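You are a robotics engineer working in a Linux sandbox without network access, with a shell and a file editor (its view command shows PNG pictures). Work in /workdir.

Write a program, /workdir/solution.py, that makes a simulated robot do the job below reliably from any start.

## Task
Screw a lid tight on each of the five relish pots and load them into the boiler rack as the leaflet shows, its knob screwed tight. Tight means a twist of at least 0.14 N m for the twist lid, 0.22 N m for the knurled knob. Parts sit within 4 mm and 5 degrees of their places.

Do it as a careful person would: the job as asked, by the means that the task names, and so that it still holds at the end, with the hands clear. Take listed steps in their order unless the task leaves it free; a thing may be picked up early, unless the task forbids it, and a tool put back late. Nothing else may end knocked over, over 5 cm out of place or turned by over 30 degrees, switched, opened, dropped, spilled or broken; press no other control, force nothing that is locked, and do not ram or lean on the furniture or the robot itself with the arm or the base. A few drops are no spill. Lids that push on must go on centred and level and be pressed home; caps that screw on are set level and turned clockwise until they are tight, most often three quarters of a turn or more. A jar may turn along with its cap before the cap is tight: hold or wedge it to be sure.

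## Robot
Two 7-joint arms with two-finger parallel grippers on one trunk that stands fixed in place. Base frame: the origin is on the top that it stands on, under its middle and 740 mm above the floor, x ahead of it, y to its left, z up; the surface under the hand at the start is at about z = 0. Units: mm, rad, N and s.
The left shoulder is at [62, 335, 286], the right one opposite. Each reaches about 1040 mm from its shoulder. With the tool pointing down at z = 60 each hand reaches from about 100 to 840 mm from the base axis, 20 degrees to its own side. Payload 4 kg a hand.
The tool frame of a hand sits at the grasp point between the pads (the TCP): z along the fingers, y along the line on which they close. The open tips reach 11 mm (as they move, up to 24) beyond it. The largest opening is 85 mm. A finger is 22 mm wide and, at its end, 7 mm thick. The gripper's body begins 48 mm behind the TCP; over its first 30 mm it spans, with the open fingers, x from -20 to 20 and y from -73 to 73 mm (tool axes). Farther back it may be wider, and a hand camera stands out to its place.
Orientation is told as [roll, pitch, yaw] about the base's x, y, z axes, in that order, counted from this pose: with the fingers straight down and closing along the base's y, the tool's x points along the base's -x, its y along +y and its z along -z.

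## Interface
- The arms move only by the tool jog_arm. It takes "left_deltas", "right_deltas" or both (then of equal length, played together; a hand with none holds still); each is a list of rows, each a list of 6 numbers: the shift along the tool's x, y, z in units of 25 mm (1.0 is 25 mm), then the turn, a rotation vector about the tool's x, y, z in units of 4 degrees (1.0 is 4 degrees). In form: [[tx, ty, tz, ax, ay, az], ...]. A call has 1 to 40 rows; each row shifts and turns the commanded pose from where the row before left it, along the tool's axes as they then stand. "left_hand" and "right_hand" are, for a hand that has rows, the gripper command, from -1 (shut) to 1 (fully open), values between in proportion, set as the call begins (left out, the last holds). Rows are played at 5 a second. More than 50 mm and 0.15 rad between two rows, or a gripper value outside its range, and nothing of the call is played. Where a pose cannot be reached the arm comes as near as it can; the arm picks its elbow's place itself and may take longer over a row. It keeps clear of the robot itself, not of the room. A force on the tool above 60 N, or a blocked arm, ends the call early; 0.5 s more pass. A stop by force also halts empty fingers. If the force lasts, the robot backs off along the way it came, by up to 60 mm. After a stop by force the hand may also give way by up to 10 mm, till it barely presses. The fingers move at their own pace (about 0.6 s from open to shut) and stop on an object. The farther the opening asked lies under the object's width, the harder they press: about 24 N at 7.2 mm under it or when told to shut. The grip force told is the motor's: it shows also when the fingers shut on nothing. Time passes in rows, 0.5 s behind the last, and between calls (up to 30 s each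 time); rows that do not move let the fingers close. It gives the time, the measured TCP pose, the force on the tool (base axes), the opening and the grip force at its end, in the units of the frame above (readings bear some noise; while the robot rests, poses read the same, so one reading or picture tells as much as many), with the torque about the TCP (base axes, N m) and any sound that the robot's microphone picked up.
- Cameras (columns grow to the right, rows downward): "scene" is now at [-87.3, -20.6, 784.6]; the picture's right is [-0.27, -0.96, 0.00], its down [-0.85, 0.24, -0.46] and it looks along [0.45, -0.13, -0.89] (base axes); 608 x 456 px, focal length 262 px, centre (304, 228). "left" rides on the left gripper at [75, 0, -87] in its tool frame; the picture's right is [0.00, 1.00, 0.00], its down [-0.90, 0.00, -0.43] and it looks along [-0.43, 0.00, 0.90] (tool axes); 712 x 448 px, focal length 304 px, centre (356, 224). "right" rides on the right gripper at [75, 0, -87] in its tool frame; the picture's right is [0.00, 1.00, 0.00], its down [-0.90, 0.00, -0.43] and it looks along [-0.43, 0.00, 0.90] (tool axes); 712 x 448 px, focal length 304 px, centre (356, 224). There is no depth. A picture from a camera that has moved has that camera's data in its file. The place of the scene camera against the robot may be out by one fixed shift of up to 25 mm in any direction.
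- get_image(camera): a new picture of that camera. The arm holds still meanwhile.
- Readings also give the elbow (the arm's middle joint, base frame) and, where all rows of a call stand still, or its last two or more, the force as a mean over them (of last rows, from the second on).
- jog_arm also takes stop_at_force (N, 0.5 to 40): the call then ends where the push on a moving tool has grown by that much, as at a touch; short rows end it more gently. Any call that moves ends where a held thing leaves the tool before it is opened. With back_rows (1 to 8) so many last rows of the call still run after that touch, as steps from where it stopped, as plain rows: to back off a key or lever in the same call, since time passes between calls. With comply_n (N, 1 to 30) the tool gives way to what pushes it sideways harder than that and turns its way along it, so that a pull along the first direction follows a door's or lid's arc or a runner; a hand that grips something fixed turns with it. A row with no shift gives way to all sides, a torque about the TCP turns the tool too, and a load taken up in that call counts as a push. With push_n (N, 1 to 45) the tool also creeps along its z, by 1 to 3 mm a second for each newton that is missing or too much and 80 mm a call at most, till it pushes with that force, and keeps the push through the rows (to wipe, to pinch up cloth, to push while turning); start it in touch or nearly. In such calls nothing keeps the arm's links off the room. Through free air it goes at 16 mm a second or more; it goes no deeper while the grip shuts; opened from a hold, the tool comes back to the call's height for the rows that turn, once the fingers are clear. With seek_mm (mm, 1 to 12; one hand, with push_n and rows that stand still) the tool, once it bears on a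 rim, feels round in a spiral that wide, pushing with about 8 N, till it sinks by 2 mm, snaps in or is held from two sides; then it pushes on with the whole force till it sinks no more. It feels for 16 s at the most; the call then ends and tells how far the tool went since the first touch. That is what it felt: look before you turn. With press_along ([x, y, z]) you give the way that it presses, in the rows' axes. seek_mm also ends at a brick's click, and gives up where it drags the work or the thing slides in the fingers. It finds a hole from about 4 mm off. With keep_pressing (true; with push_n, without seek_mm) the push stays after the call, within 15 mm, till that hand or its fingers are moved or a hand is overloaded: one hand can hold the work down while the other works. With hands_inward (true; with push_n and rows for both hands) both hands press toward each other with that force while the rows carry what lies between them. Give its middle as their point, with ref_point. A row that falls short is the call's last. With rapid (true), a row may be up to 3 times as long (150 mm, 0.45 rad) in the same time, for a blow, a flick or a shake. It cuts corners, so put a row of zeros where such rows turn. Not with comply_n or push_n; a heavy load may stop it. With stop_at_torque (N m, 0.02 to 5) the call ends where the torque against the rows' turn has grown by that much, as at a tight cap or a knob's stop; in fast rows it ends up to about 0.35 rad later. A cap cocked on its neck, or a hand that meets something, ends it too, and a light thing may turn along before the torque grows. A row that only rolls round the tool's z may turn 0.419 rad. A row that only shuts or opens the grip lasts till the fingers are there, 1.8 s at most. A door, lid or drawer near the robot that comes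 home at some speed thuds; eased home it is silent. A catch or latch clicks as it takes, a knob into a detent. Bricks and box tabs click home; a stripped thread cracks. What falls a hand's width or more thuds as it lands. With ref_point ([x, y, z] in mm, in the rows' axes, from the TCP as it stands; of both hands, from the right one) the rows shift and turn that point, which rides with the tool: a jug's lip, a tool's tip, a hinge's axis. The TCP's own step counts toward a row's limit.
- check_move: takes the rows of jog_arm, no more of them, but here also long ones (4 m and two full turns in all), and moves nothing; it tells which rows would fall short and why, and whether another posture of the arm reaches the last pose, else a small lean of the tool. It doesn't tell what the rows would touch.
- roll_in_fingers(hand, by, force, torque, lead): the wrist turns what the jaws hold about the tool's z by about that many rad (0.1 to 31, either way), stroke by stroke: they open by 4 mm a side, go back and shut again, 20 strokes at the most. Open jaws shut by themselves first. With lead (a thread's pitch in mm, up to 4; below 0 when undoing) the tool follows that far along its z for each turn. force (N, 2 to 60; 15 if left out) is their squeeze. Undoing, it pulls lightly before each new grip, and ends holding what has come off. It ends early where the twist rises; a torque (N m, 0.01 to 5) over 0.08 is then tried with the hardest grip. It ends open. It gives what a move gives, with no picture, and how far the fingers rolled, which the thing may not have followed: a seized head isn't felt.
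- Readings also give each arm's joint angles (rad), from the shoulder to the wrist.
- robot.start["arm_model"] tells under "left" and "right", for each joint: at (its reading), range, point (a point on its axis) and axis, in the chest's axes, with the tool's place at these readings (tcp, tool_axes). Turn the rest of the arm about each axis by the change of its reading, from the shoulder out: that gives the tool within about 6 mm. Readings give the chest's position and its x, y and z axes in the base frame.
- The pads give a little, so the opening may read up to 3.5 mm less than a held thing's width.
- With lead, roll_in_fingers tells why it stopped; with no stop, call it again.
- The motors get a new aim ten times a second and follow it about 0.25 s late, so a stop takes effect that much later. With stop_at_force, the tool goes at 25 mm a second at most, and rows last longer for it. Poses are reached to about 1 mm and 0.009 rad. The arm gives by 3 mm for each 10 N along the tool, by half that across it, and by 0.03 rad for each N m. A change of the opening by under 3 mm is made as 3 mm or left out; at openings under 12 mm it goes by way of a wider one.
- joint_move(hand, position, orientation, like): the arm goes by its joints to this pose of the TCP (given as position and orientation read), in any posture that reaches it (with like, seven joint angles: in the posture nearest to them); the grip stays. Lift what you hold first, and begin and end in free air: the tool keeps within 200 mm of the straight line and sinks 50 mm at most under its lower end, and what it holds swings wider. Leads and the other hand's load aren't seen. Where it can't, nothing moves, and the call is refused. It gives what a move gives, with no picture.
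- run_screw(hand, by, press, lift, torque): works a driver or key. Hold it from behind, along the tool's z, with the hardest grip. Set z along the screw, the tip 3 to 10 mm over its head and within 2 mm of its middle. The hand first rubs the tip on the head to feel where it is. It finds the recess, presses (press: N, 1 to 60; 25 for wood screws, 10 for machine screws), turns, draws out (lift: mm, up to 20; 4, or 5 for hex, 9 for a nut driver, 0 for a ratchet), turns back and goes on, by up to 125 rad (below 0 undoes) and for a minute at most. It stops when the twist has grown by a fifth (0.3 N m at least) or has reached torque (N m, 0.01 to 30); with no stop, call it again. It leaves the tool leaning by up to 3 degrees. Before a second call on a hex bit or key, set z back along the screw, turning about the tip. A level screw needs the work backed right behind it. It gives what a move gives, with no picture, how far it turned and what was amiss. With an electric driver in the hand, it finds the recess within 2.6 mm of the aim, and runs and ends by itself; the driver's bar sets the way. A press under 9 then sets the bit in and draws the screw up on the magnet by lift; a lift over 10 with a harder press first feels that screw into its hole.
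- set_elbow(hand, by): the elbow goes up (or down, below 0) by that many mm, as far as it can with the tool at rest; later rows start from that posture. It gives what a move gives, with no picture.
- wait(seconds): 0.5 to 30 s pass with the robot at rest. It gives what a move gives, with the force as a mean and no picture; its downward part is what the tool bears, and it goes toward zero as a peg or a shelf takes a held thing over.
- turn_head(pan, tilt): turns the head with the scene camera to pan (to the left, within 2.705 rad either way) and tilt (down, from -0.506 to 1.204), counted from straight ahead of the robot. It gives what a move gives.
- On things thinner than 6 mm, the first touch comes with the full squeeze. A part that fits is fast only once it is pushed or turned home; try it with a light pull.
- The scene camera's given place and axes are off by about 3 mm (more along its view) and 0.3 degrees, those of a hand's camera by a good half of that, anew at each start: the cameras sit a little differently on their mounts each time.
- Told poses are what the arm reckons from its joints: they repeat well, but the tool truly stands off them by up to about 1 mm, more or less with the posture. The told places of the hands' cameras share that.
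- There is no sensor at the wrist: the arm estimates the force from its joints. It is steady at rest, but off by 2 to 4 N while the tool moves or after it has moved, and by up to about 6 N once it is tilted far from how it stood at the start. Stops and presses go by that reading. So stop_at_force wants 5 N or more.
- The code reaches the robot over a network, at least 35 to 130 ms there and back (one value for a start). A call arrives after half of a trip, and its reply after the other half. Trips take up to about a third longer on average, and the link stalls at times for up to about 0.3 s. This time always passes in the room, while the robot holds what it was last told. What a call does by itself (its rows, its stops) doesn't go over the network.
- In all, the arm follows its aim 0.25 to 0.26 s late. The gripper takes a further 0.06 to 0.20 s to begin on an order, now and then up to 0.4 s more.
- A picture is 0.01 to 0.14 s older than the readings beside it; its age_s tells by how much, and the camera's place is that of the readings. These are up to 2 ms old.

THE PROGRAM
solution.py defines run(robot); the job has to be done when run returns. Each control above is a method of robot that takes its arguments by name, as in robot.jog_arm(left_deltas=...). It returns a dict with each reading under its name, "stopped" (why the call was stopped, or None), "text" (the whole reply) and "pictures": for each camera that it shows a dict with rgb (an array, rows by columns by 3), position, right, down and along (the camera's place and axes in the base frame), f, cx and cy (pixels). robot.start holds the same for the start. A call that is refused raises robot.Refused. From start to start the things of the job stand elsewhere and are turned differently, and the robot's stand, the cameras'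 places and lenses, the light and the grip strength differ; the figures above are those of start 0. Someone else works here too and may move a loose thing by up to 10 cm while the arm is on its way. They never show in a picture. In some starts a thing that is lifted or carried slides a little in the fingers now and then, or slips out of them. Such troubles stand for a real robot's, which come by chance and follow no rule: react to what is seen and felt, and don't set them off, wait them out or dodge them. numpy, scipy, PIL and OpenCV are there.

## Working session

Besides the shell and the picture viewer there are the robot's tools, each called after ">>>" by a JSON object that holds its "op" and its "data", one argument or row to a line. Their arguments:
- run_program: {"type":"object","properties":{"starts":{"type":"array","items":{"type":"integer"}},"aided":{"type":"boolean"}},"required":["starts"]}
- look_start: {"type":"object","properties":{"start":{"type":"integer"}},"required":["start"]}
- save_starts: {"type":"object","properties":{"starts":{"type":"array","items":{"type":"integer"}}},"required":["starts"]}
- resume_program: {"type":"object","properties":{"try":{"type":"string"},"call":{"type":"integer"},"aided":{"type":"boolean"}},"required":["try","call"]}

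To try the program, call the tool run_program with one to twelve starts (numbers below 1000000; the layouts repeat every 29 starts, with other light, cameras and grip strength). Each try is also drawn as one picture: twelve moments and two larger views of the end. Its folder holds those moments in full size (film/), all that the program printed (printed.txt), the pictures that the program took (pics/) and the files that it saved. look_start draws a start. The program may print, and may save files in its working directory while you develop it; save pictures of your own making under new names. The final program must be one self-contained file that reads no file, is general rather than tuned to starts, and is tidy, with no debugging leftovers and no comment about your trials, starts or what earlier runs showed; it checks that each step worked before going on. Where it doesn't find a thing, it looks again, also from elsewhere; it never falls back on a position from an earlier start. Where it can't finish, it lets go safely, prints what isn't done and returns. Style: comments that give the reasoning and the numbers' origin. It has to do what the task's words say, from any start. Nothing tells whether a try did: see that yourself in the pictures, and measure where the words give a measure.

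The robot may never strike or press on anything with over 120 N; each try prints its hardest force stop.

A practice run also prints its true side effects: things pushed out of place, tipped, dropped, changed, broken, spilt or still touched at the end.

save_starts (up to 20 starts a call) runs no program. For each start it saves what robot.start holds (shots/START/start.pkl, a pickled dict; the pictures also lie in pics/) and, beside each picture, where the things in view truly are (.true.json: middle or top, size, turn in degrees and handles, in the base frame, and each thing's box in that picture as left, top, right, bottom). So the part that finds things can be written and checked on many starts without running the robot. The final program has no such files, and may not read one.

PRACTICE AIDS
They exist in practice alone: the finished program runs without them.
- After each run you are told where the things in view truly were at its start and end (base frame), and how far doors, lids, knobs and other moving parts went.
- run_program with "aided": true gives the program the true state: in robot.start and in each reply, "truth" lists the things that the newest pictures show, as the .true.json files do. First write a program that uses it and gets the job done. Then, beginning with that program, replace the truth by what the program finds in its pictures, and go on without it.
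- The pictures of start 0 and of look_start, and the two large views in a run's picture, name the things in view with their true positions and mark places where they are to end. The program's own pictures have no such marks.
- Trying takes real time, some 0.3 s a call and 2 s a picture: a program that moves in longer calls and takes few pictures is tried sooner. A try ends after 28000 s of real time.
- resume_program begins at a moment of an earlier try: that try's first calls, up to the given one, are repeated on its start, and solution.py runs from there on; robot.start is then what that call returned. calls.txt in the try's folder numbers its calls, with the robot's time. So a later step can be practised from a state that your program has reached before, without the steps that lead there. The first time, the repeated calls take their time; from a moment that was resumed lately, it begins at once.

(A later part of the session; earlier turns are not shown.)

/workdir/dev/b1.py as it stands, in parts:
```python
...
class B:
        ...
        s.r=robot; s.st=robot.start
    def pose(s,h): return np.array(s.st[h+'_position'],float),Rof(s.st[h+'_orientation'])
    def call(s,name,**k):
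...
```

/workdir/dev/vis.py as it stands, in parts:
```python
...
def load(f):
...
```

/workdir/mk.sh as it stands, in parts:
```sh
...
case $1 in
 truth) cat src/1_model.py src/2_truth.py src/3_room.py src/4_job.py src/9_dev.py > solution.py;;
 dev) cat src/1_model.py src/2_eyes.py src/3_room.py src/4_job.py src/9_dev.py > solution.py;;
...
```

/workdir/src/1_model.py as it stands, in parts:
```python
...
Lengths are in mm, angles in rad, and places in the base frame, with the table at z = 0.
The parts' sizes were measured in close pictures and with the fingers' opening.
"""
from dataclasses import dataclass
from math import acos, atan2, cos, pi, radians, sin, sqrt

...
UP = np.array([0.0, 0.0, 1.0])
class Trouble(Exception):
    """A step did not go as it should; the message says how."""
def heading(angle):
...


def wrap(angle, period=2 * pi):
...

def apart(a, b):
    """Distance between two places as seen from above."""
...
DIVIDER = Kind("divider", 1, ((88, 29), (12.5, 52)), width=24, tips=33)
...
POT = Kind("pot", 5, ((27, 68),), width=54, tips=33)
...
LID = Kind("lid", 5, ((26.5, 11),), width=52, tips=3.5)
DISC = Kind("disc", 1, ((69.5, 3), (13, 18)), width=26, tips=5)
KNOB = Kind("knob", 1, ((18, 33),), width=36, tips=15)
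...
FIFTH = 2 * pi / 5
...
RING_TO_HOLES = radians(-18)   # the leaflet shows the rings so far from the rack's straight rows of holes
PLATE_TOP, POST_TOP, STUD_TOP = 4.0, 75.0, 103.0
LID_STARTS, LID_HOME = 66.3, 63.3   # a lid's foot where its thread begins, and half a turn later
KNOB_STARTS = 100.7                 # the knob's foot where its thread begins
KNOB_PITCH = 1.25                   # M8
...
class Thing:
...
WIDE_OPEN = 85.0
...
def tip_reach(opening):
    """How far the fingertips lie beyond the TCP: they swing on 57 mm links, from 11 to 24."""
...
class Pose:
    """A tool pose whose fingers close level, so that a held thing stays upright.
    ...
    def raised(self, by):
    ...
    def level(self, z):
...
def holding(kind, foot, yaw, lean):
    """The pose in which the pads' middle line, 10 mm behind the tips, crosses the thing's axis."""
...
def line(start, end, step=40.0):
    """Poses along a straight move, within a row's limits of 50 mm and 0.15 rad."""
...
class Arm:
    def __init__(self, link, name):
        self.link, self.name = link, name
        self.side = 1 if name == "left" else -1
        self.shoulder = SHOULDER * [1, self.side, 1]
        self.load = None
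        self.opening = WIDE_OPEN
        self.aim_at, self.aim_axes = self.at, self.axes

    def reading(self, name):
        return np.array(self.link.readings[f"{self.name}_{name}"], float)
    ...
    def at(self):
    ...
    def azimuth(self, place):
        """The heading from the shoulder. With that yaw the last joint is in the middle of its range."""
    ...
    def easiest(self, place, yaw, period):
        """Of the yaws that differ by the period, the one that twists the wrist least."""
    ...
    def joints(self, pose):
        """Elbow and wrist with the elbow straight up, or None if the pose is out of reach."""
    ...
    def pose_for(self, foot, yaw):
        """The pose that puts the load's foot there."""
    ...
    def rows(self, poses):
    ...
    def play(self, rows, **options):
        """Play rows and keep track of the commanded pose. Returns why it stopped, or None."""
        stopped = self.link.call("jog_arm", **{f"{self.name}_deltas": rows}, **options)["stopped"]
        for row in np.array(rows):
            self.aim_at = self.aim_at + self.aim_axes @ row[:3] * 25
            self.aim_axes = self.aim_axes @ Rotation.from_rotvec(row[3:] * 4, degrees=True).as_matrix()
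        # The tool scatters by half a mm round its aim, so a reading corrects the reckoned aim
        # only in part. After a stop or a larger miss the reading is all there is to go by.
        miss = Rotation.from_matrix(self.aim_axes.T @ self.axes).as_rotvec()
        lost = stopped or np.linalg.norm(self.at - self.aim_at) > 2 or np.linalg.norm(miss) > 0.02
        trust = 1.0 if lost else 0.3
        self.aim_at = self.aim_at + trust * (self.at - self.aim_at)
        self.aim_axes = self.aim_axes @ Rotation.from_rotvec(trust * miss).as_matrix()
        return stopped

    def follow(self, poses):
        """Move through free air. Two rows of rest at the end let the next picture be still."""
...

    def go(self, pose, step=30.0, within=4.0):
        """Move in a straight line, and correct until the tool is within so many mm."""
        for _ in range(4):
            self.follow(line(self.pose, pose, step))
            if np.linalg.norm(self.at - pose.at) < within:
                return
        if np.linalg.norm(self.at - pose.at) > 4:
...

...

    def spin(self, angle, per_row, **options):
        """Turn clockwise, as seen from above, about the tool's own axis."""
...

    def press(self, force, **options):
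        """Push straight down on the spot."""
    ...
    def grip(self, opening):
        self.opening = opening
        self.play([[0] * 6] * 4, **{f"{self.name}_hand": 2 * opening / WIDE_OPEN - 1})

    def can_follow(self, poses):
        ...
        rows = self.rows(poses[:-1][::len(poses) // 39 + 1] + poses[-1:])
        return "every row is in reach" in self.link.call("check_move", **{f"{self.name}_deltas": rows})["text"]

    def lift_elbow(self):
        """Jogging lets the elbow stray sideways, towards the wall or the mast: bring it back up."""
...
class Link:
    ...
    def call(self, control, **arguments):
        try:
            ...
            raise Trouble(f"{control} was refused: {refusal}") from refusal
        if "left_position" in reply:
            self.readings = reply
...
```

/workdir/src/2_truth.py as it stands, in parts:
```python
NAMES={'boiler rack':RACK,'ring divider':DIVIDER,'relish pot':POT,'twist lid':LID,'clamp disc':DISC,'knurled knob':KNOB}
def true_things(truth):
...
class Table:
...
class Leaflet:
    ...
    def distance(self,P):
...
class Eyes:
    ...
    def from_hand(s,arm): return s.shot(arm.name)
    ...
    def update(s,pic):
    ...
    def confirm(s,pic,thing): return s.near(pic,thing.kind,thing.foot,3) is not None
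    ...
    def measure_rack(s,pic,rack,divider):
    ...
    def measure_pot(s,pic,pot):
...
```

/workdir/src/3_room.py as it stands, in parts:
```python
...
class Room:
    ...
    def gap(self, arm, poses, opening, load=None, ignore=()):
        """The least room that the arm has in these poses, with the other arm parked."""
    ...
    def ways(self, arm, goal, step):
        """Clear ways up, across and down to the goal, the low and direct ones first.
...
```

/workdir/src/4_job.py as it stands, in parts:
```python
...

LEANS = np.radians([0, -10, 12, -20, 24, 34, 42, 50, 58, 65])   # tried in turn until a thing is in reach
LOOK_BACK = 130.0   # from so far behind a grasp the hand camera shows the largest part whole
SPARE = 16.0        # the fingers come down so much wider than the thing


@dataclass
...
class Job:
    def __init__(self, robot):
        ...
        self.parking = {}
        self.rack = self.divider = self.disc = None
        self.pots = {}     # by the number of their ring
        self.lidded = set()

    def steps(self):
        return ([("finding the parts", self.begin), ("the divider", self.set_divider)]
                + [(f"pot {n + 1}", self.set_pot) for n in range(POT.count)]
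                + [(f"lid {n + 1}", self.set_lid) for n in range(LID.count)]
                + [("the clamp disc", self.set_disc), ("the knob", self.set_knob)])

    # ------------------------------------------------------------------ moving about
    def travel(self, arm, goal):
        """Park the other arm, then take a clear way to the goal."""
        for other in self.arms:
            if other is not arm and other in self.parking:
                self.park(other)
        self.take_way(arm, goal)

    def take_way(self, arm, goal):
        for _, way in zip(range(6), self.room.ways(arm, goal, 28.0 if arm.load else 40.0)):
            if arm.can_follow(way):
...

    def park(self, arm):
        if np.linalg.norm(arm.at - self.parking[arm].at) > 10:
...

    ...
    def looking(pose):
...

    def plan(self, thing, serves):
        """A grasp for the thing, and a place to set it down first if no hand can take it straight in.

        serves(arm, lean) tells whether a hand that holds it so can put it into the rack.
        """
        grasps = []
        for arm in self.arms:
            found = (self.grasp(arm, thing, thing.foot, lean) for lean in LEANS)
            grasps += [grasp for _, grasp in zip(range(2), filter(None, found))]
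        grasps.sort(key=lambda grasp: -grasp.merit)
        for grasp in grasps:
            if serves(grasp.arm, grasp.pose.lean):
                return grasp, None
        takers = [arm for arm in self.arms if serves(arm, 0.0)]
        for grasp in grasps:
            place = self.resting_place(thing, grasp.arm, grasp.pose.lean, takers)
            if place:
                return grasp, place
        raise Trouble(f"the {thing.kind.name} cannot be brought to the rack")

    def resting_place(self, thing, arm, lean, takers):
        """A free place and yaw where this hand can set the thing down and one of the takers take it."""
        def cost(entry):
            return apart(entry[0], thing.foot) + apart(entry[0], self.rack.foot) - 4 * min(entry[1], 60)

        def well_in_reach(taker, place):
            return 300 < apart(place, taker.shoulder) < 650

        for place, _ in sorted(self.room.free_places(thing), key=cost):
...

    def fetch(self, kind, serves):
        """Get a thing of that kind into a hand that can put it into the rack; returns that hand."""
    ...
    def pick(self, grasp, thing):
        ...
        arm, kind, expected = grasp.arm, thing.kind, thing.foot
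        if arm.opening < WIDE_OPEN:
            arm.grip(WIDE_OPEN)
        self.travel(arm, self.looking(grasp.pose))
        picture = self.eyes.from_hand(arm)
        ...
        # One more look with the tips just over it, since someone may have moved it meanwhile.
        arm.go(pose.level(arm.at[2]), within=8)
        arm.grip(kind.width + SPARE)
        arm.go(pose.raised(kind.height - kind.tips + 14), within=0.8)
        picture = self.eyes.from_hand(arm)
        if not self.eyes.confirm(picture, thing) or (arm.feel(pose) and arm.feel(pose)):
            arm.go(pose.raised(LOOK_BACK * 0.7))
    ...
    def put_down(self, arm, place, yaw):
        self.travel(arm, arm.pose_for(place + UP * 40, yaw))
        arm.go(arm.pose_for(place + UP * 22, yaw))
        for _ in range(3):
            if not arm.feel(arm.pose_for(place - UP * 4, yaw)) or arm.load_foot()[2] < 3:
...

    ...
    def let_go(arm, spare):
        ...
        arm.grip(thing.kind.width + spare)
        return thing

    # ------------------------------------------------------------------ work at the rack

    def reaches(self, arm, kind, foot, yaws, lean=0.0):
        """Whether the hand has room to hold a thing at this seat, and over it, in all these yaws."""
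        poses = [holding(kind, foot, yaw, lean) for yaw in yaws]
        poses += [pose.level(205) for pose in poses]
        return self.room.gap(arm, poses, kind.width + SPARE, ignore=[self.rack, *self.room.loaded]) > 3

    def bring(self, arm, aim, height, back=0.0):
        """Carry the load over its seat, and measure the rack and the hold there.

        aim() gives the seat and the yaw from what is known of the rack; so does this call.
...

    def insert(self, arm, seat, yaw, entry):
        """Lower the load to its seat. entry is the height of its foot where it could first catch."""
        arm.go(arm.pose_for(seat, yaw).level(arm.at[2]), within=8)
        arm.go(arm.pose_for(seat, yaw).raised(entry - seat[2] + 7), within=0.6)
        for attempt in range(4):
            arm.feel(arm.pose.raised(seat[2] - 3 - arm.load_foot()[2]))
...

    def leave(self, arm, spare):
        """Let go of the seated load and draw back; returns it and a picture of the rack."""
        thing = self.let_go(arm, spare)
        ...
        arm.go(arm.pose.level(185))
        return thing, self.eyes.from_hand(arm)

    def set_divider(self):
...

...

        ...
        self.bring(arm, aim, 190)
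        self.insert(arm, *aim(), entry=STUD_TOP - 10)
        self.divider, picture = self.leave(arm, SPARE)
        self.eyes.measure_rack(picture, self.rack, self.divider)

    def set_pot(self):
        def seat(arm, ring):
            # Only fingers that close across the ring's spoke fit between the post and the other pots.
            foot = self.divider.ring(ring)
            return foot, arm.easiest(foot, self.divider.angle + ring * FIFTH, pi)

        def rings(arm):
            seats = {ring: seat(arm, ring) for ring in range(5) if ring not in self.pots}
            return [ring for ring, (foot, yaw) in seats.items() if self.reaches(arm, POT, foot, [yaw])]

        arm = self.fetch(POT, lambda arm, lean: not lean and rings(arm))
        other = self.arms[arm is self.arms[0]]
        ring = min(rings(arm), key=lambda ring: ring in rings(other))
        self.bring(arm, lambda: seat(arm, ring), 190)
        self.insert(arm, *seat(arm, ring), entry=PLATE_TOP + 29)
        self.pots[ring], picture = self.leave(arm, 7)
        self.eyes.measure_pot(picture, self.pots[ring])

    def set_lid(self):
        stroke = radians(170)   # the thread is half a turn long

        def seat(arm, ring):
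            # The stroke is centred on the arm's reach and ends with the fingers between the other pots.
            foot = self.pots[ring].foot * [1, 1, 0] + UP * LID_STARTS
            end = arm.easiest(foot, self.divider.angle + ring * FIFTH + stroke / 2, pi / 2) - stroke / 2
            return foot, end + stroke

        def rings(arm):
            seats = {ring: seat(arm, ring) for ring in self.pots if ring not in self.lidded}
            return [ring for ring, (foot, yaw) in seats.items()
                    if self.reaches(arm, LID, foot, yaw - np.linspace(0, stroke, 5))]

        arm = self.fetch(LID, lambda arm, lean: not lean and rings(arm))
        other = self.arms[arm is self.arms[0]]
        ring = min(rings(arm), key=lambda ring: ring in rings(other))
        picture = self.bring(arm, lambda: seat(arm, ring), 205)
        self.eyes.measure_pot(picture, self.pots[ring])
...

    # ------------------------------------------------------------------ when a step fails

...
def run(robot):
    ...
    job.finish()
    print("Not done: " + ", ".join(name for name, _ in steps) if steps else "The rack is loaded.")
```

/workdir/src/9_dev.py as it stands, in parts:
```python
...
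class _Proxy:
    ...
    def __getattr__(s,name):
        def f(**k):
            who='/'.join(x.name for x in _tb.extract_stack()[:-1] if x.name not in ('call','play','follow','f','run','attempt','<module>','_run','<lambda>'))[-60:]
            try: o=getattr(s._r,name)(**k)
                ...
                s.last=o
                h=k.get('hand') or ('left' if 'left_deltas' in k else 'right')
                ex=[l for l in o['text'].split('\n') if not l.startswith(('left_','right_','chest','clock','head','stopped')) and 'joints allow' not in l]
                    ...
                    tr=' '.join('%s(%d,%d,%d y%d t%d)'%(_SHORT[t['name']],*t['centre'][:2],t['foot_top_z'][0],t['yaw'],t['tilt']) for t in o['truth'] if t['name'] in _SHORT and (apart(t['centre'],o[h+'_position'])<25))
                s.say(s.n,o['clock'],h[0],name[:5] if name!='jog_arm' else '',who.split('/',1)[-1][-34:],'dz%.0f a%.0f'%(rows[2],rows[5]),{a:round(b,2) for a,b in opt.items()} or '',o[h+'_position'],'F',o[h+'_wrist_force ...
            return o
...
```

```bash
cd /workdir && python - <<'E'
import re
p='src/1_model.py'; s=open(p).read()
s=s.replace('''        self.opening = WIDE_OPEN
        self.aim_at, self.aim_axes = self.at, self.axes

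    def reading''','''        self.opening = self.opening_sent = WIDE_OPEN   # a new opening goes out with the next rows
        self.aim_at, self.aim_axes = self.at, self.axes

    def reading''')
s=s.replace('''        stopped = self.link.call("jog_arm", **{f"{self.name}_deltas": rows}, **options)["stopped"]
''','''        if self.opening != self.opening_sent:
            options[f"{self.name}_hand"] = 2 * self.opening / WIDE_OPEN - 1
        stopped = self.link.call("jog_arm", **{f"{self.name}_deltas": rows}, **options)["stopped"]
        self.opening_sent = self.opening
''')
a=s.index('    def go(self'); b=s.index('    def spin(self')
s=s[:a]+'''    def go(self, *corners, step=30.0, within=4.0):
        """Move in straight lines, and correct until the tool is within so many mm of the last pose."""
        goal = corners[-1]
        for _ in range(4):
            self.follow([pose for a, b in zip((self.pose, *corners), corners) for pose in line(a, b, step)])
            if np.linalg.norm(self.at - goal.at) < within:
                return
            corners = [goal]
        if np.linalg.norm(self.at - goal.at) > 4:
            raise Trouble(f"the {self.name} hand did not get to its aim")

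    def feel(self, pose, step=2.0):
        """Move until something is touched; 7 N is over the 4 N that the estimate may be off."""
        step = max(step, np.linalg.norm(pose.at - self.aim_at) / 38)
        return bool(self.play(self.rows(line(self.pose, pose, step)), stop_at_force=7))

'''+s[b:]
s=s.replace('''        self.play([[0] * 6] * 4, **{f"{self.name}_hand": 2 * opening / WIDE_OPEN - 1})''','''        self.play([[0] * 6] * 2)''')
open(p,'w').write(s)

p='src/4_job.py'; s=open(p).read()
s=s.replace('''LEANS = np.radians([0, -10, 12, -20, 24, 34, 42, 50, 58, 65])''','''LEANS = np.radians([0, -10, 12, -20, 24, -30, 34, 42, 50, 58, 65])''')
s=s.replace('''        self.pots = {}     # by the number of their ring
        self.lidded = set()
''','''        self.pots, self.lids = {}, {}   # by the number of their ring
        self.working = None             # the arm that was last sent somewhere
        self.tried = Counter()          # how often each grasp was chosen: a repeat counts against it
''')
s=s.replace('''        return ([("finding the parts", self.begin), ("the divider", self.set_divider)]
                + [(f"pot {n + 1}", self.set_pot) for n in range(POT.count)]
                + [(f"lid {n + 1}", self.set_lid) for n in range(LID.count)]
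                + [("the clamp disc", self.set_disc), ("the knob", self.set_knob)])
''','''        steps = [("finding the parts", self.begin), ("setting the divider", self.set_divider),
                 ("turning the divider", self.turn_divider)]
        steps += [(f"setting pot {n + 1}", self.set_pot) for n in range(POT.count)]
        for n in range(LID.count):
            steps += [(f"setting lid {n + 1}", self.set_lid), (f"tightening lid {n + 1}", self.tighten_lid)]
        return steps + [("setting the disc", self.set_disc), ("setting the knob", self.set_knob),
                        ("tightening the knob", self.tighten_knob)]
''')
s=s.replace('''                self.park(other)
        self.take_way(arm, goal)
''','''                self.park(other)
        self.working = arm
        self.take_way(arm, goal)
''')
a=s.index('    def plan(self'); b=s.index('    def resting_place')
s=s[:a]+'''    def plan(self, thing, serves):
        """A grasp for the thing, and a place to set it down first if the hand cannot take it straight in.

        serves(arm, lean) tells whether a hand that holds it so can put it into the rack.
        """
        def key(grasp):
            return thing, grasp.arm, grasp.pose.lean

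        def worth(grasp):
            direct = bool(serves(grasp.arm, grasp.pose.lean))
            return grasp.merit + 15 * direct + 2 * (grasp.arm is self.working) - 10 * self.tried[key(grasp)]

        grasps = []
        for arm in self.arms:
            found = (self.grasp(arm, thing, thing.foot, lean) for lean in LEANS)
            grasps += islice(filter(None, found), 3)
        takers = [arm for arm in self.arms if serves(arm, 0.0)]
        for grasp in sorted(grasps, key=worth, reverse=True):
            if not any(self.room.ways(grasp.arm, self.looking(grasp.pose), 40.0)):
                continue
            direct = serves(grasp.arm, grasp.pose.lean)
            stopover = None if direct else self.resting_place(thing, grasp.arm, grasp.pose.lean, takers)
            if direct or stopover:
                self.tried[key(grasp)] += 0.5
                return grasp, stopover
        raise Trouble(f"the {thing.kind.name} cannot be brought to the rack")

'''+s[b:]
s=s.replace('''        if arm.opening < WIDE_OPEN:
            arm.grip(WIDE_OPEN)
        self.travel(arm, self.looking(grasp.pose))''','''        arm.opening = WIDE_OPEN
        self.travel(arm, self.looking(grasp.pose))''')
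s=s.replace('''        arm.go(pose.level(arm.at[2]), within=8)
        arm.grip(kind.width + SPARE)
        arm.go(pose.raised(kind.height - kind.tips + 14), within=0.8)
        picture = self.eyes.from_hand(arm)
        if not self.eyes.confirm(picture, thing) or (arm.feel(pose) and arm.feel(pose)):''','''        arm.opening = kind.width + SPARE
        arm.go(pose.level(arm.at[2]), pose.raised(kind.height - kind.tips + 14), within=0.8)
        picture = self.eyes.from_hand(arm)
        # The force estimate jumps now and then, so a touch counts only if it comes again.
        if not self.eyes.confirm(picture, thing) or (arm.feel(pose, 3.5) and arm.feel(pose)):''')
s=s.replace('''        self.travel(arm, arm.pose_for(place + UP * 40, yaw))
        arm.go(arm.pose_for(place + UP * 22, yaw))
''','''        self.travel(arm, arm.pose_for(place + UP * 25, yaw))
''')
a=s.index('    def reaches(self'); b=s.index('    def bring(self')
s=s[:a]+'''    def reaches(self, arm, kind, foot, yaws, lean=0.0):
        """Whether the hand has room to hold a thing at this seat, and over it, in all these yaws."""
        poses = [holding(kind, foot, yaw, lean) for yaw in yaws]
        poses += [pose.level(205) for pose in poses]
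        # The fingers' way between the loaded parts is fixed by the choice of yaws.
        ignore = self.room.loaded + ([] if kind is POT else [self.rack])
        return self.room.gap(arm, poses, kind.width + 7, ignore=ignore) > 3

'''+s[b:]
s=s.replace('''        arm.go(arm.pose_for(seat, yaw).level(arm.at[2]), within=8)
        arm.go(arm.pose_for(seat, yaw).raised(entry - seat[2] + 7), within=0.6)
''','''        seated = arm.pose_for(seat, yaw)
        arm.go(seated.level(arm.at[2]), seated.raised(entry - seat[2] + 7), within=0.6)
''')
a=s.index('        self.insert(arm, *aim(), entry=STUD_TOP - 10)'); b=s.index('    # ------------------------------------------------------------------ when a step fails')
s=s[:a]+'''        self.insert(arm, *aim(), entry=STUD_TOP - 10)
        self.divider = self.leave(arm, SPARE)

    def turn_divider(self):
        """The round hub may have turned in the fingers: check the rings' angle, and put it right."""
        arm = self.working
        for _ in range(4):
            self.look_at_rack(arm)
            miss = wrap(self.rack.angle + RING_TO_HOLES - self.divider.angle, FIFTH)
            if abs(miss) < radians(1.5):
                return
            pose = holding(DIVIDER, self.divider.foot, arm.pose.yaw, arm.pose.lean)
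            arm.opening = DIVIDER.width + SPARE
            arm.go(pose.level(arm.at[2]), pose.raised(STUD_TOP - DIVIDER.tips), within=0.8)
            arm.feel(pose, 3.5)
            arm.grip(0)
            arm.go(holding(DIVIDER, self.divider.foot + UP, pose.yaw + miss, pose.lean))
            arm.grip(DIVIDER.width + SPARE)
            arm.go(arm.pose.level(185))
        raise Trouble("the divider's rings do not stand as the leaflet shows")

    def set_pot(self):
        def seat(arm, ring):
            # Only fingers that close across the ring's spoke fit between the post and the other pots.
            foot = self.divider.ring(ring)
            return foot, arm.easiest(foot, self.divider.angle + ring * FIFTH, pi)

        def rings(arm, lean):
            seats = {ring: seat(arm, ring) for ring in range(5) if ring not in self.pots}
            return [ring for ring, (foot, yaw) in seats.items() if self.reaches(arm, POT, foot, [yaw], lean)]

        arm = self.fetch(POT, lambda arm, lean: abs(lean) < radians(25) and rings(arm, lean))
        # Rings that the other arm cannot serve go first.
        ring = min(rings(arm, arm.load.lean), key=rings(self.other(arm), 0.0).count)
        self.bring(arm, lambda: seat(arm, ring), 190)
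        self.insert(arm, *seat(arm, ring), entry=PLATE_TOP + 29)
        pot = self.leave(arm, 7)
        if not self.eyes.measure_pot(self.eyes.from_hand(arm), pot):
            self.room.loaded.remove(pot)
            raise Trouble("the pot does not stand in its ring")
        self.pots[ring] = pot

    def set_lid(self):
        stroke = radians(170)   # the thread is half a turn long

        def seat(arm, ring):
            # The stroke is centred on the arm's reach and ends with the fingers between the other pots.
            foot = self.pots[ring].foot * [1, 1, 0] + UP * LID_STARTS
            end = arm.easiest(foot, self.divider.angle + ring * FIFTH + stroke / 2, pi / 2) - stroke / 2
            return foot, end + stroke

        def rings(arm):
            seats = {ring: seat(arm, ring) for ring in self.pots if ring not in self.lids}
            return [ring for ring, (foot, yaw) in seats.items()
                    if self.reaches(arm, LID, foot, yaw - np.linspace(0, stroke, 5))]

        arm = self.fetch(LID, lambda arm, lean: not lean and rings(arm))
        ring = min(rings(arm), key=rings(self.other(arm)).count)
        picture = self.bring(arm, lambda: seat(arm, ring), 205)
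        self.eyes.measure_pot(picture, self.pots[ring])
        self.insert(arm, *seat(arm, ring), entry=PLATE_TOP + POT.height)
        arm.press(6)
        arm.spin(stroke, radians(8), push_n=6)
        arm.play([[0, 0, -0.07, 0, 0, 0]])
        self.lids[ring] = self.let_go(arm, 7)
        self.room.loaded.append(self.lids[ring])

    def tighten_lid(self):
        """Finish the newest lid with the fingertips pressed on it.

        A pot spins in its ring at about 0.0125 N m for each newton that presses it down, so it
        takes more push than the pads can give by friction. 25 N holds it up to 0.3 N m.
        """
        arm, lid, opening = self.working, list(self.lids.values())[-1], 34.0
        top = LID_HOME + LID.height + tip_reach(opening)
        over = Pose(lid.foot, arm.azimuth(lid.foot) + radians(40)).level(top + 5)
        arm.go(arm.pose.level(max(top + 14, arm.at[2])))
        arm.opening = opening
        for _ in range(3):
            arm.go(over.raised(9), over, within=0.8)
            arm.feel(over.level(top - 4))
            arm.press(25)
            tight = arm.spin(radians(70), radians(3), push_n=25, stop_at_torque=0.17)
            if tight:
                arm.spin(radians(12), radians(3), push_n=25)
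            arm.play([[0, 0, -0.3, 0, 0, 0]] * 3)
            if tight:
                return arm.go(arm.pose.level(150))
        raise Trouble("the lid does not get tight")

    def set_disc(self):
        def serves(arm, lean):
            return self.reaches(arm, DISC, self.rack.foot + UP * POST_TOP, [arm.azimuth(self.rack.foot)], lean)

        def aim():
            return self.rack.foot + UP * POST_TOP, arm.azimuth(self.rack.foot)

        arm = self.fetch(DISC, serves)
        # The disc hides what is under it, so the look is taken from beside the stud.
        self.bring(arm, aim, 175, back=-115 if arm.load.lean > 0.3 else 95)
        self.insert(arm, *aim(), entry=STUD_TOP)
        self.disc = self.leave(arm, SPARE)
        self.disc.foot = aim()[0]
        if not self.eyes.confirm(self.eyes.from_hand(arm), self.disc):
            self.room.loaded.remove(self.disc)
            raise Trouble("the disc does not lie on the lids")

    def set_knob(self):
        def serves(arm, lean):
            yaws = arm.azimuth(self.rack.foot) + np.linspace(-KNOB_STROKE, KNOB_STROKE, 7) / 2
            return not lean and self.reaches(arm, KNOB, self.rack.foot + UP * KNOB_HOME, yaws)

        def aim():
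            return self.rack.foot + UP * KNOB_STARTS, arm.azimuth(self.rack.foot) + KNOB_STROKE / 2

        arm = self.fetch(KNOB, serves)
        self.bring(arm, aim, 195)
        self.insert(arm, *aim(), entry=STUD_TOP)
        arm.press(5)
        arm.spin(KNOB_STROKE, radians(8), push_n=5)
        # A light pull meets the rack's weight only if the thread has taken.
        seated = arm.pose
        if not arm.feel(seated.raised(7)):
            raise Trouble("the knob's thread has not taken")
        arm.go(seated)
        self.knob = self.let_go(arm, 12)
        self.room.loaded.append(self.knob)

    def tighten_knob(self):
        """Stroke by stroke until the twist rises. Past that point it grows by 0.05 N m a degree."""
        arm, knob = self.working, self.knob
        for _ in range(14):
            start = holding(KNOB, knob.foot, arm.azimuth(knob.foot) + KNOB_STROKE / 2, 0.0)
            arm.spin(arm.pose.yaw - start.yaw, radians(20))
            arm.lift_elbow()
            arm.go(start)
            arm.grip(0)
            tight = arm.spin(KNOB_STROKE, radians(10), stop_at_torque=0.3)
            if tight:
                arm.spin(radians(5), radians(1.5))
            arm.grip(KNOB.width + 12)
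            if tight:
                return arm.go(arm.pose.level(200))
            knob.foot = knob.foot - UP * KNOB_PITCH * KNOB_STROKE / (2 * pi)
        raise Trouble("the knob does not get tight")

'''+s[b:]
s=s.replace('''        """Let go of the seated load and draw back; returns it and a picture of the rack."""''','''        """Let go of the seated load and draw back; returns it."""''')
s=s.replace('''        return thing, self.eyes.from_hand(arm)
''','''        return thing

    def look_at_rack(self, arm):
        if not self.eyes.measure_rack(self.eyes.from_hand(arm), self.rack, self.divider):
            raise Trouble("could not measure the rack")
''')
s=s.replace('''    def park(self, arm):''','''    def other(self, arm):
        return self.arms[arm is self.arms[0]]

    def park(self, arm):''')
s=s.replace('''        for other in self.arms:
            if other is not arm and other in self.parking:
                self.park(other)
''','''        self.park(self.other(arm))
''')
s=s.replace("self.rack = self.divider = self.disc = None","self.rack = self.divider = self.disc = self.knob = None")
s=s.replace('''SPARE = 16.0        # the fingers come down so much wider than the thing
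''','''SPARE = 16.0        # the fingers come down so much wider than the thing
KNOB_STROKE = radians(225)   # five of the knob's eight flats, so that each grip meets two
''')
s=s.replace("for _, way in zip(range(6), self.room.ways(arm, goal, 28.0 if arm.load else 40.0)):","for way in islice(self.room.ways(arm, goal, 28.0 if arm.load else 40.0), 6):")
s=s.replace('''                arm.grip(WIDE_OPEN)
                self.eyes.update''','''                arm.grip(WIDE_OPEN)
                self.eyes.update''')
open(p,'w').write(s)
p='src/1_model.py'; s=open(p).read()
s=s.replace('''from dataclasses import dataclass
''','''from collections import Counter
from dataclasses import dataclass
from itertools import islice
''')
s=s.replace('''KNOB_STARTS = 100.7                 # the knob's foot where its thread begins''','''KNOB_STARTS, KNOB_HOME = 100.7, 93.0   # the same for the knob, which takes six turns''')
open(p,'w').write(s)
p='src/9_dev.py'; s=open(p).read()
s=s.replace("'_run','<lambda>')","'_run','<lambda>','_run_module_as_main','_run_code','a2','shot','from_hand','main')")
s=s.replace("who.split('/',1)[-1][-34:]","who[-34:]")
open(p,'w').write(s)
E
grep -n "knob" -i runs/014_start27/printed.txt | head; grep -n "knob" -i dev/b1.py | head -20
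```

```text
29:       knurled knob [431.0, -108.0, 158.0] 165.0 0 [141.0, 175.0]
33:       knurled knob [275.0, -17.0, 125.0] -170.0 0 [108.0, 141.0]
36:       knurled knob [275.0, -17.0, 117.0] -170.0 0 [101.0, 134.0]
38:       knurled knob [275.0, -17.0, 117.0] 100.0 0 [100.0, 133.0]
41:       knurled knob [275.0, -17.0, 114.0] -30.0 0 [97.0, 130.0]
56:       knurled knob [275.0, -17.0, 113.0] -30.0 0 [96.0, 129.0]
70:       knurled knob [275.0, -17.0, 112.0] 151.0 0 [96.0, 129.0]
85:       knurled knob [275.0, -17.0, 112.0] 151.0 0 [96.0, 129.0]
```

```bash
mkdir -p /workdir/dev && cd /workdir && cat > dev/mock.py <<'E'
"""Kinematic stand-in for the robot: checks the job's logic on all layouts with the truth stub."""
import sys,json,pickle,time,numpy as np,io,contextlib
from scipy.spatial.transform import Rotation as R
src=''.join(open('/workdir/src/'+f).read() for f in ['1_model.py','2_truth.py','3_room.py','4_job.py'])
import types
S=types.ModuleType('S'); sys.modules['S']=S; exec(src,S.__dict__)
NAME={v:k for k,v in S.NAMES.items()}
class Mock:
    class Refused(Exception): pass
    def __init__(s,n,jit=0,seed=0):
        s.start=d=pickle.load(open(f'/workdir/shots/{n}/start.pkl','rb')); th={}
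        for c in ['scene','left','right']:
            for t in json.load(open(f'/workdir/shots/{n}/pics/000_{c}.true.json'))['things']: th[(t['name'],tuple(t['centre']))]=t
        s.leaf=[t for t in th.values() if t['name']=='leaflet']
        s.things=S.true_things(list(th.values())); rng=np.random.default_rng(seed)
        def free(p,k,me=None): return all(S.apart(p,o.foot)>k.radius+o.kind.radius+20 for o in s.things if o is not me) and np.hypot(*p[:2])>100+k.radius and all(S.apart(p,(60,y))>70+k.radius for y in(330,-330))
        for k in S.KINDS:
            while sum(t.kind is k for t in s.things)<k.count:
                p=np.array([rng.uniform(150,420),rng.uniform(-400,400),0])
                if free(p,k): s.things.append(S.Thing(k,p))
        l=s.leaf[0]; b=S.heading(np.radians(l['yaw'])+np.pi/2); L=S.Leaflet(np.array([*l['centre'][:2],0])-96*b,b)
        if jit:
            for t in s.things:
                for _ in range(20):
                    p=t.foot+jit*rng.uniform(.4,1)*S.heading(rng.uniform(0,7))
                    if free(p,t.kind,t) and L.distance(p[None])[0]>t.kind.radius+20: t.foot=p; break
        s.a={}
        for h in('left','right'):
            s.a[h]=dict(at=np.array(d[h+'_position']),ax=R.from_euler('xyz',d[h+'_orientation']).as_matrix()@np.diag([-1.,1,-1]),w=85.,held=None,yaw=np.pi)
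        s.t=0; s.calls=0; s.pics=0; s.knob=0; s.puts=0
    def truth(s):
        out=list(s.leaf)
        for t in s.things:
            c=t.foot+(6.3*S.heading(t.angle) if t.kind is S.DIVIDER else 0)
            out.append(dict(name=NAME[t.kind],centre=c.tolist(),foot_top_z=[t.foot[2],0],yaw=np.degrees(t.angle)+90*(t.kind is S.DIVIDER),tilt=0))
        return out
    def reply(s,stopped=None):
        o=dict(stopped=stopped,text='',truth=s.truth()); s.calls+=1
        for h,a in s.a.items():
            side=1 if h=='left' else -1; az=np.arctan2(a['at'][1]-330*side,a['at'][0]-60)
            o[h+'_position']=a['at'].tolist(); o[h+'_orientation']=R.from_matrix(a['ax']@np.diag([-1.,1,-1])).as_euler('xyz').tolist()
            o[h+'_grip_width']=a['w']; o[h+'_joint angles']=[0]*6+[(az-a['yaw'])/(0.7*side)]
            o[h+'_wrist_force']=[0,0,0]; o[h+'_ft_torque']=[0,0,0]
            j=s.job.arms[h=='right'].joints(S.Pose(a['at'],a['yaw'],np.arcsin(a['ax'][2,0]))) if hasattr(s,'job') else None
            o[h+'_elbow']=(j[0] if j else np.zeros(3)).tolist()
        return o
    def turn_head(s,**k): s.t+=1.5; return s.reply()
    def wait(s,seconds): s.t+=seconds; return s.reply()
    def set_elbow(s,**k): return s.reply()
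    def get_image(s,camera):
        s.pics+=1; o=s.reply(); o['pictures']={camera:s.start['pictures'][camera]}; return o
    def check_move(s,**k): s.calls+=1; return dict(text='every row is in reach')
    def joint_move(s,hand,position,orientation,like):
        a=s.a[hand]; a['at']=np.array(position); a['ax']=R.from_euler('xyz',orientation).as_matrix()@np.diag([-1.,1,-1]); a['yaw']=S.wrap(orientation[2]-np.pi); s.t+=8; return s.reply()
    def support(s,t):
        r=[o for o in s.things if o.kind is S.RACK][0]
        if S.apart(r.foot,t.foot)>94: return 0
        return {S.DIVIDER:4,S.POT:4,S.LID:66.3,S.DISC:75,S.KNOB:100.7}[t.kind]
    def jog_arm(s,**k):
        h='left' if 'left_deltas' in k else 'right'; a=s.a[h]; rows=np.array(k[h+'_deltas'],float)
        assert 1<=len(rows)<=40,len(rows)
        if h+'_hand' in k:
            w=(k[h+'_hand']+1)/2*85; assert -1e-9<=w<=85+1e-9,w; s.t+=0.6
            if a['held'] and w>a['held'].kind.width:
                s.puts+=a['held'].foot[2]<2; a['held']=None
            for t in s.things:
                if w<t.kind.width and t.kind is not S.RACK and not a['held']:
                    p=S.holding(t.kind,t.foot,a['yaw'],np.arcsin(a['ax'][2,0]))
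                    if np.linalg.norm(p.at-a['at'])<(9 if t.kind is S.KNOB else 4): a['held']=t; a['off']=a['ax'].T@(t.foot-a['at']); a['ang']=t.angle-a['yaw']
            a['w']=a['held'].kind.width if a['held'] else w
        s.t+=0.6; stop=None
        for r in rows:
            ang=np.radians(4*np.linalg.norm(r[3:])); assert np.linalg.norm(r[:3])<=2.0001 and ang<=(0.419 if np.abs(r[:5]).max()<1e-9 else 0.15),r
            a['at']=a['at']+a['ax']@r[:3]*25; a['ax']=a['ax']@R.from_rotvec(r[3:]*4,degrees=True).as_matrix(); s.t+=0.2
            a['yaw']+=S.wrap(np.arctan2(a['ax'][1,0],a['ax'][0,0])-a['yaw'])
            t=a['held']
            if t:
                t.foot=a['at']+a['ax']@a['off']; t.angle=a['yaw']+a['ang']; z=s.support(t)
                if 'stop_at_force' in k and r[2]>0 and t.foot[2]<z: a['at'][2]+=z-t.foot[2]; t.foot[2]=z; stop='touch'; break
                if 'stop_at_force' in k and r[2]<0 and t.kind is S.KNOB: stop='touch'; break
                if t.kind is S.KNOB and 'stop_at_torque' in k:
                    s.knob+=4*r[5]
                    if s.knob>1945: stop='torque'; break
            elif 'stop_at_torque' in k: stop='torque'; s.t+=1; break
        return s.reply(stop)
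def one(n,jit=0,seed=0,verbose=False):
    m=Mock(n,jit,seed); init=S.Job.__init__
    def i2(self,r): init(self,r); m.job=self
    S.Job.__init__=i2
    def map_room(self,pics):
        P=np.array([t.foot for t in m.things]); l=m.leaf[0]; b=S.heading(np.radians(l['yaw'])+np.pi/2); c=np.array([*l['centre'][:2],0])
        self.room.leaflet=S.Leaflet(c-96*b,b)
        if abs(b[0])>.7: hi=c[0]+200; lo_,hi_=(hi-890,c[1]-615),(hi,c[1]+615)
        elif b[1]>0: hi=c[1]+200; lo_,hi_=(c[0]-615,hi-890),(c[0]+615,hi)
        else: hi=c[1]-200; lo_,hi_=(c[0]-615,hi),(c[0]+615,hi+890)
        self.room.table=S.Table(lo_,hi_); self.update(pics[0])
    S.Eyes.map_room=map_room
    log=[]
    pl=S.Job.plan
    def plan(self,thing,serves):
        g,st=pl(self,thing,serves); log.append('%s%s%s%s'%(thing.kind.name[:3],g.arm.name[0].upper(),'%d'%round(np.degrees(g.pose.lean)) if g.pose.lean else '','*' if st else '')); return g,st
    S.Job.plan=plan
    out=io.StringIO(); t0=time.time()
    with contextlib.redirect_stdout(out): S.run(m)
    S.Job.__init__=init; S.Job.plan=pl
    L=[l for l in out.getvalue().split('\n') if l and not l.startswith('LOAD')]
    ok=L[-1].startswith('The rack')
    if verbose or not ok or len(L)>1: print(n,seed,'OK' if ok else 'FAIL','t%d c%d p%d cpu%d'%(m.t,m.calls,m.pics,time.time()-t0),' '.join(log),[l[:70] for l in dict.fromkeys(L[:-1])],flush=True)
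    return ok
if __name__=='__main__':
    jit=float(sys.argv[1]); seeds=eval(sys.argv[2]); starts=eval(sys.argv[3]) if len(sys.argv)>3 else range(29)
    r=[one(n,jit,seed,jit==0) for n in starts for seed in seeds]; print(sum(r),len(r))
E
timeout 570 python dev/mock.py 0 [0]
```

```text
0 0 FAIL t1345 c835 p140 cpu15 divR potR potR potR potL potR lidL lidR lidR-20* lidR-30* lidL12* lidL lidR-30* lidL lidR-30* lidR-20* lidR-20* lidR-30* lidR-20* lidR-30* lidR-20* lidR-30* lidR-20* lidR-30* lidR-20* lidR-30* lidR-20* lidR-30* lidR-20* lidR-30* lidR-20* lidR-30* lidR-20* lidR-30* lidR-20* lidR-30* lidR-20* lidR-30* lidR-20* lidR-30* lidR-20* lidR-30* lidR-20* lidR-30* lidR-20* lidR-30* lidR-20* lidR-30* lidR-20* lidR-30* lidR-20* lidR-30* lidR-20* lidR-30* ['setting lid 5: could not get hold of a lid']
1 0 OK t664 c342 p57 cpu2 divR potL potL potL-20 potL potL lidL lidL lidL lidL lidL disL knoR []
2 0 FAIL t257 c140 p45 cpu0  ['finding the parts: no clear way for the right arm']
3 0 FAIL t79 c44 p13 cpu1 divR24 ['setting the divider: no clear way for the right arm', 'setting the divider: no free place for the divider', 'drawing back: no clear way for the right arm']
4 0 FAIL t480 c303 p64 cpu5 divR34 potR potR potR potR potL lidL12* lidR12* lidL24* lidL12* lidR12* lidL24* lidL34* lidL12* lidR12* lidL24* lidL34* lidL12* lidR12* lidL24* lidL34* lidL12* lidR12* ['setting lid 1: no clear way for the left arm', 'drawing back: no clear way for the left arm']
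5 0 FAIL t379 c202 p46 cpu3 divR-10 potL potL potL-20 potL-10 potR-10 lidL lidR ['setting lid 3: the lid cannot be brought to the rack']
6 0 OK t643 c343 p57 cpu2 divL-20 potL potL potL potL12 potL42* potL lidL lidL lidL lidL lidL disL42 knoL []
7 0 OK t773 c405 p66 cpu3 divR potR potR potL potL-10 potL-30* potL lidR lidR-10* lidR lidL lidR-30* lidL24* lidL lidR-10* lidR disL knoR ['setting lid 4: no clear way for the left arm']
8 0 FAIL t523 c280 p56 cpu3 divR potL-20 potL potL potL potL-10* potR lidL lidL lidR lidR-30* lidL ['setting lid 5: the lid cannot be brought to the rack']
9 0 FAIL t612 c382 p75 cpu7 divL-10 potL potL potL potL potL lidL lidL-10* lidL-20* lidL-10* lidL-30* lidR12* lidL-20* lidL-10* lidL-30* lidR12* lidL-20* lidL-10* lidL-30* lidR12* lidL-20* lidL-10* lidL-30* lidR12* lidL-20* lidL-10* lidL-30* lidR12* ['setting lid 2: no clear way for the left arm', 'drawing back: no clear way for the left arm']
10 0 FAIL t176 c100 p35 cpu0  ['finding the parts: no clear way for the left arm']
11 0 OK t774 c402 p65 cpu4 divR-10 potR potR potR potL potL-30* potL lidR lidR-20* lidR-30* lidL12* lidL lidL lidR lidR disL knoR []
12 0 OK t681 c346 p57 cpu2 divR potR potR potL potL-20 potL lidL lidL lidL lidR lidR disL knoR []
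13 0 OK t729 c367 p59 cpu3 divR-10 potL potL-10 potL-10 potR24 potL-20 lidR lidR lidR-20* lidR lidL lidR disL knoR []
14 0 FAIL t524 c294 p56 cpu5 divR divR12 potR potL potL potL12 potL12 lidL lidL lidL lidL lidL-20* lidL disL34 ['setting the divider: no clear way for the right arm', 'setting the disc: no clear way for the left arm', 'drawing back: no clear way for the left arm']
15 0 FAIL t406 c225 p49 cpu3 divR potR potL-20 potL potR potL lidL lidL lidL ['setting lid 4: the lid cannot be brought to the rack']
16 0 FAIL t215 c129 p36 cpu1 divR34 potR potR potR potR-20 potL potL-10 potL potL-10 potL ['setting pot 5: no clear way for the right arm', 'drawing back: no clear way for the right arm']
17 0 OK t690 c357 p59 cpu3 divR potL potL-10 potL potL potL-10 lidL lidL-10* lidL lidL lidL lidR disL knoL []
18 0 FAIL t365 c196 p43 cpu5 divR potR potR potR potL potL-10 lidR lidL lidL lidR lidR lidR lidR ['setting lid 3: no clear way for the left arm', 'drawing back: no clear way for the left arm']
19 0 FAIL t348 c194 p46 cpu3 divR potR potR potL potL-10 potL-20 lidL lidL lidR lidR lidR lidR lidR-10* ['setting lid 3: no clear way for the left arm', 'drawing back: no clear way for the left arm']
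20 0 FAIL t246 c130 p45 cpu0  ['finding the parts: no clear way for the right arm']
21 0 FAIL t79 c44 p13 cpu1 divR34 ['setting the divider: no clear way for the right arm', 'drawing back: no clear way for the right arm']
22 0 OK t710 c370 p61 cpu3 divR potL potL potL-30* potL-20 potL potL lidR lidR lidR-10* lidR lidR lidR disL knoL []
23 0 FAIL t256 c140 p45 cpu0  ['finding the parts: no clear way for the right arm']
24 0 OK t771 c426 p71 cpu4 divR34 potR potR potR potL potL lidL lidL lidL12* lidR12* lidL24* lidR24* lidL12* lidL34* lidR12* lidR lidR lidR24* lidR disR knoR ['setting lid 3: no clear way for the left arm']
25 0 OK t801 c438 p72 cpu4 divR42 potR potR potR-10 potR potL12 lidL lidL12* lidR12* lidL24* lidL12* lidL34* lidR12* lidR lidR lidR12* lidR lidR disL-20 knoL12* knoL ['setting lid 2: no clear way for the left arm']
26 0 FAIL t591 c318 p61 cpu3 divR potL potL-10 potL-30* potR potL potR-30* potL lidR24* lidR lidR lidR lidR lidR disL disL-10 disL disL-10 disL ['setting the disc: no clear way for the right arm', 'drawing back: no clear way for the right arm']
27 0 OK t773 c401 p65 cpu3 divR potL potL potL-10 potL potL-30* potL-10 lidR lidL-10* lidL lidR lidR-30* lidL lidL lidL disL knoL ['setting lid 5: no clear way for the left arm']
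28 0 OK t686 c365 p61 cpu3 divR34 potR potR potR potR-10 potR lidR lidR lidR lidR lidR24* lidR lidR disR-20 knoR ['setting lid 1: no clear way for the right arm']
12 29
```

```bash
cd /workdir && ls runs/011_start2/ runs/011_start2/pics; python dev/sheet.py v/a.png 3 1 runs/011_start{2,3,4,9,10,6}/pics/*2_scene.png 2>&1 | tail -1; cat dev/sheet.py
```

```text
runs/011_start2/:
calls.txt
film
film.png
pics
printed.txt
solution.py

runs/011_start2/pics:
000_left.json
000_left.png
000_right.json
000_right.png
000_scene.json
000_scene.png

import cv2,numpy as np,sys,glob,os
# sheet.py out cols scale files...
out,cols,sc=sys.argv[1],int(sys.argv[2]),float(sys.argv[3])
ims=[]
for f in sys.argv[4:]:
    im=cv2.imread(f)
    if 'left' in os.path.basename(f) or 'right' in os.path.basename(f): im=im[::-1,::-1].copy()
    im=cv2.resize(im,None,fx=sc,fy=sc,interpolation=cv2.INTER_AREA if sc<1 else cv2.INTER_CUBIC)
    cv2.putText(im,os.path.basename(f)[:-4],(5,20),0,0.6,(0,0,255),2)
    ims.append(im)
H=max(i.shape[0] for i in ims);W=max(i.shape[1] for i in ims)
ims=[cv2.copyMakeBorder(i,0,H-i.shape[0],0,W-i.shape[1],0) for i in ims]
while len(ims)%cols: ims.append(np.zeros_like(ims[0]))
cv2.imwrite(out,np.vstack([np.hstack(ims[i:i+cols]) for i in range(0,len(ims),cols)]))
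```

```bash
cd /workdir && python dev/sheet.py v/a.png 3 1 shots/{2,3,4,9,10,20}/pics/000_scene.png
```

```text
(no output)
```

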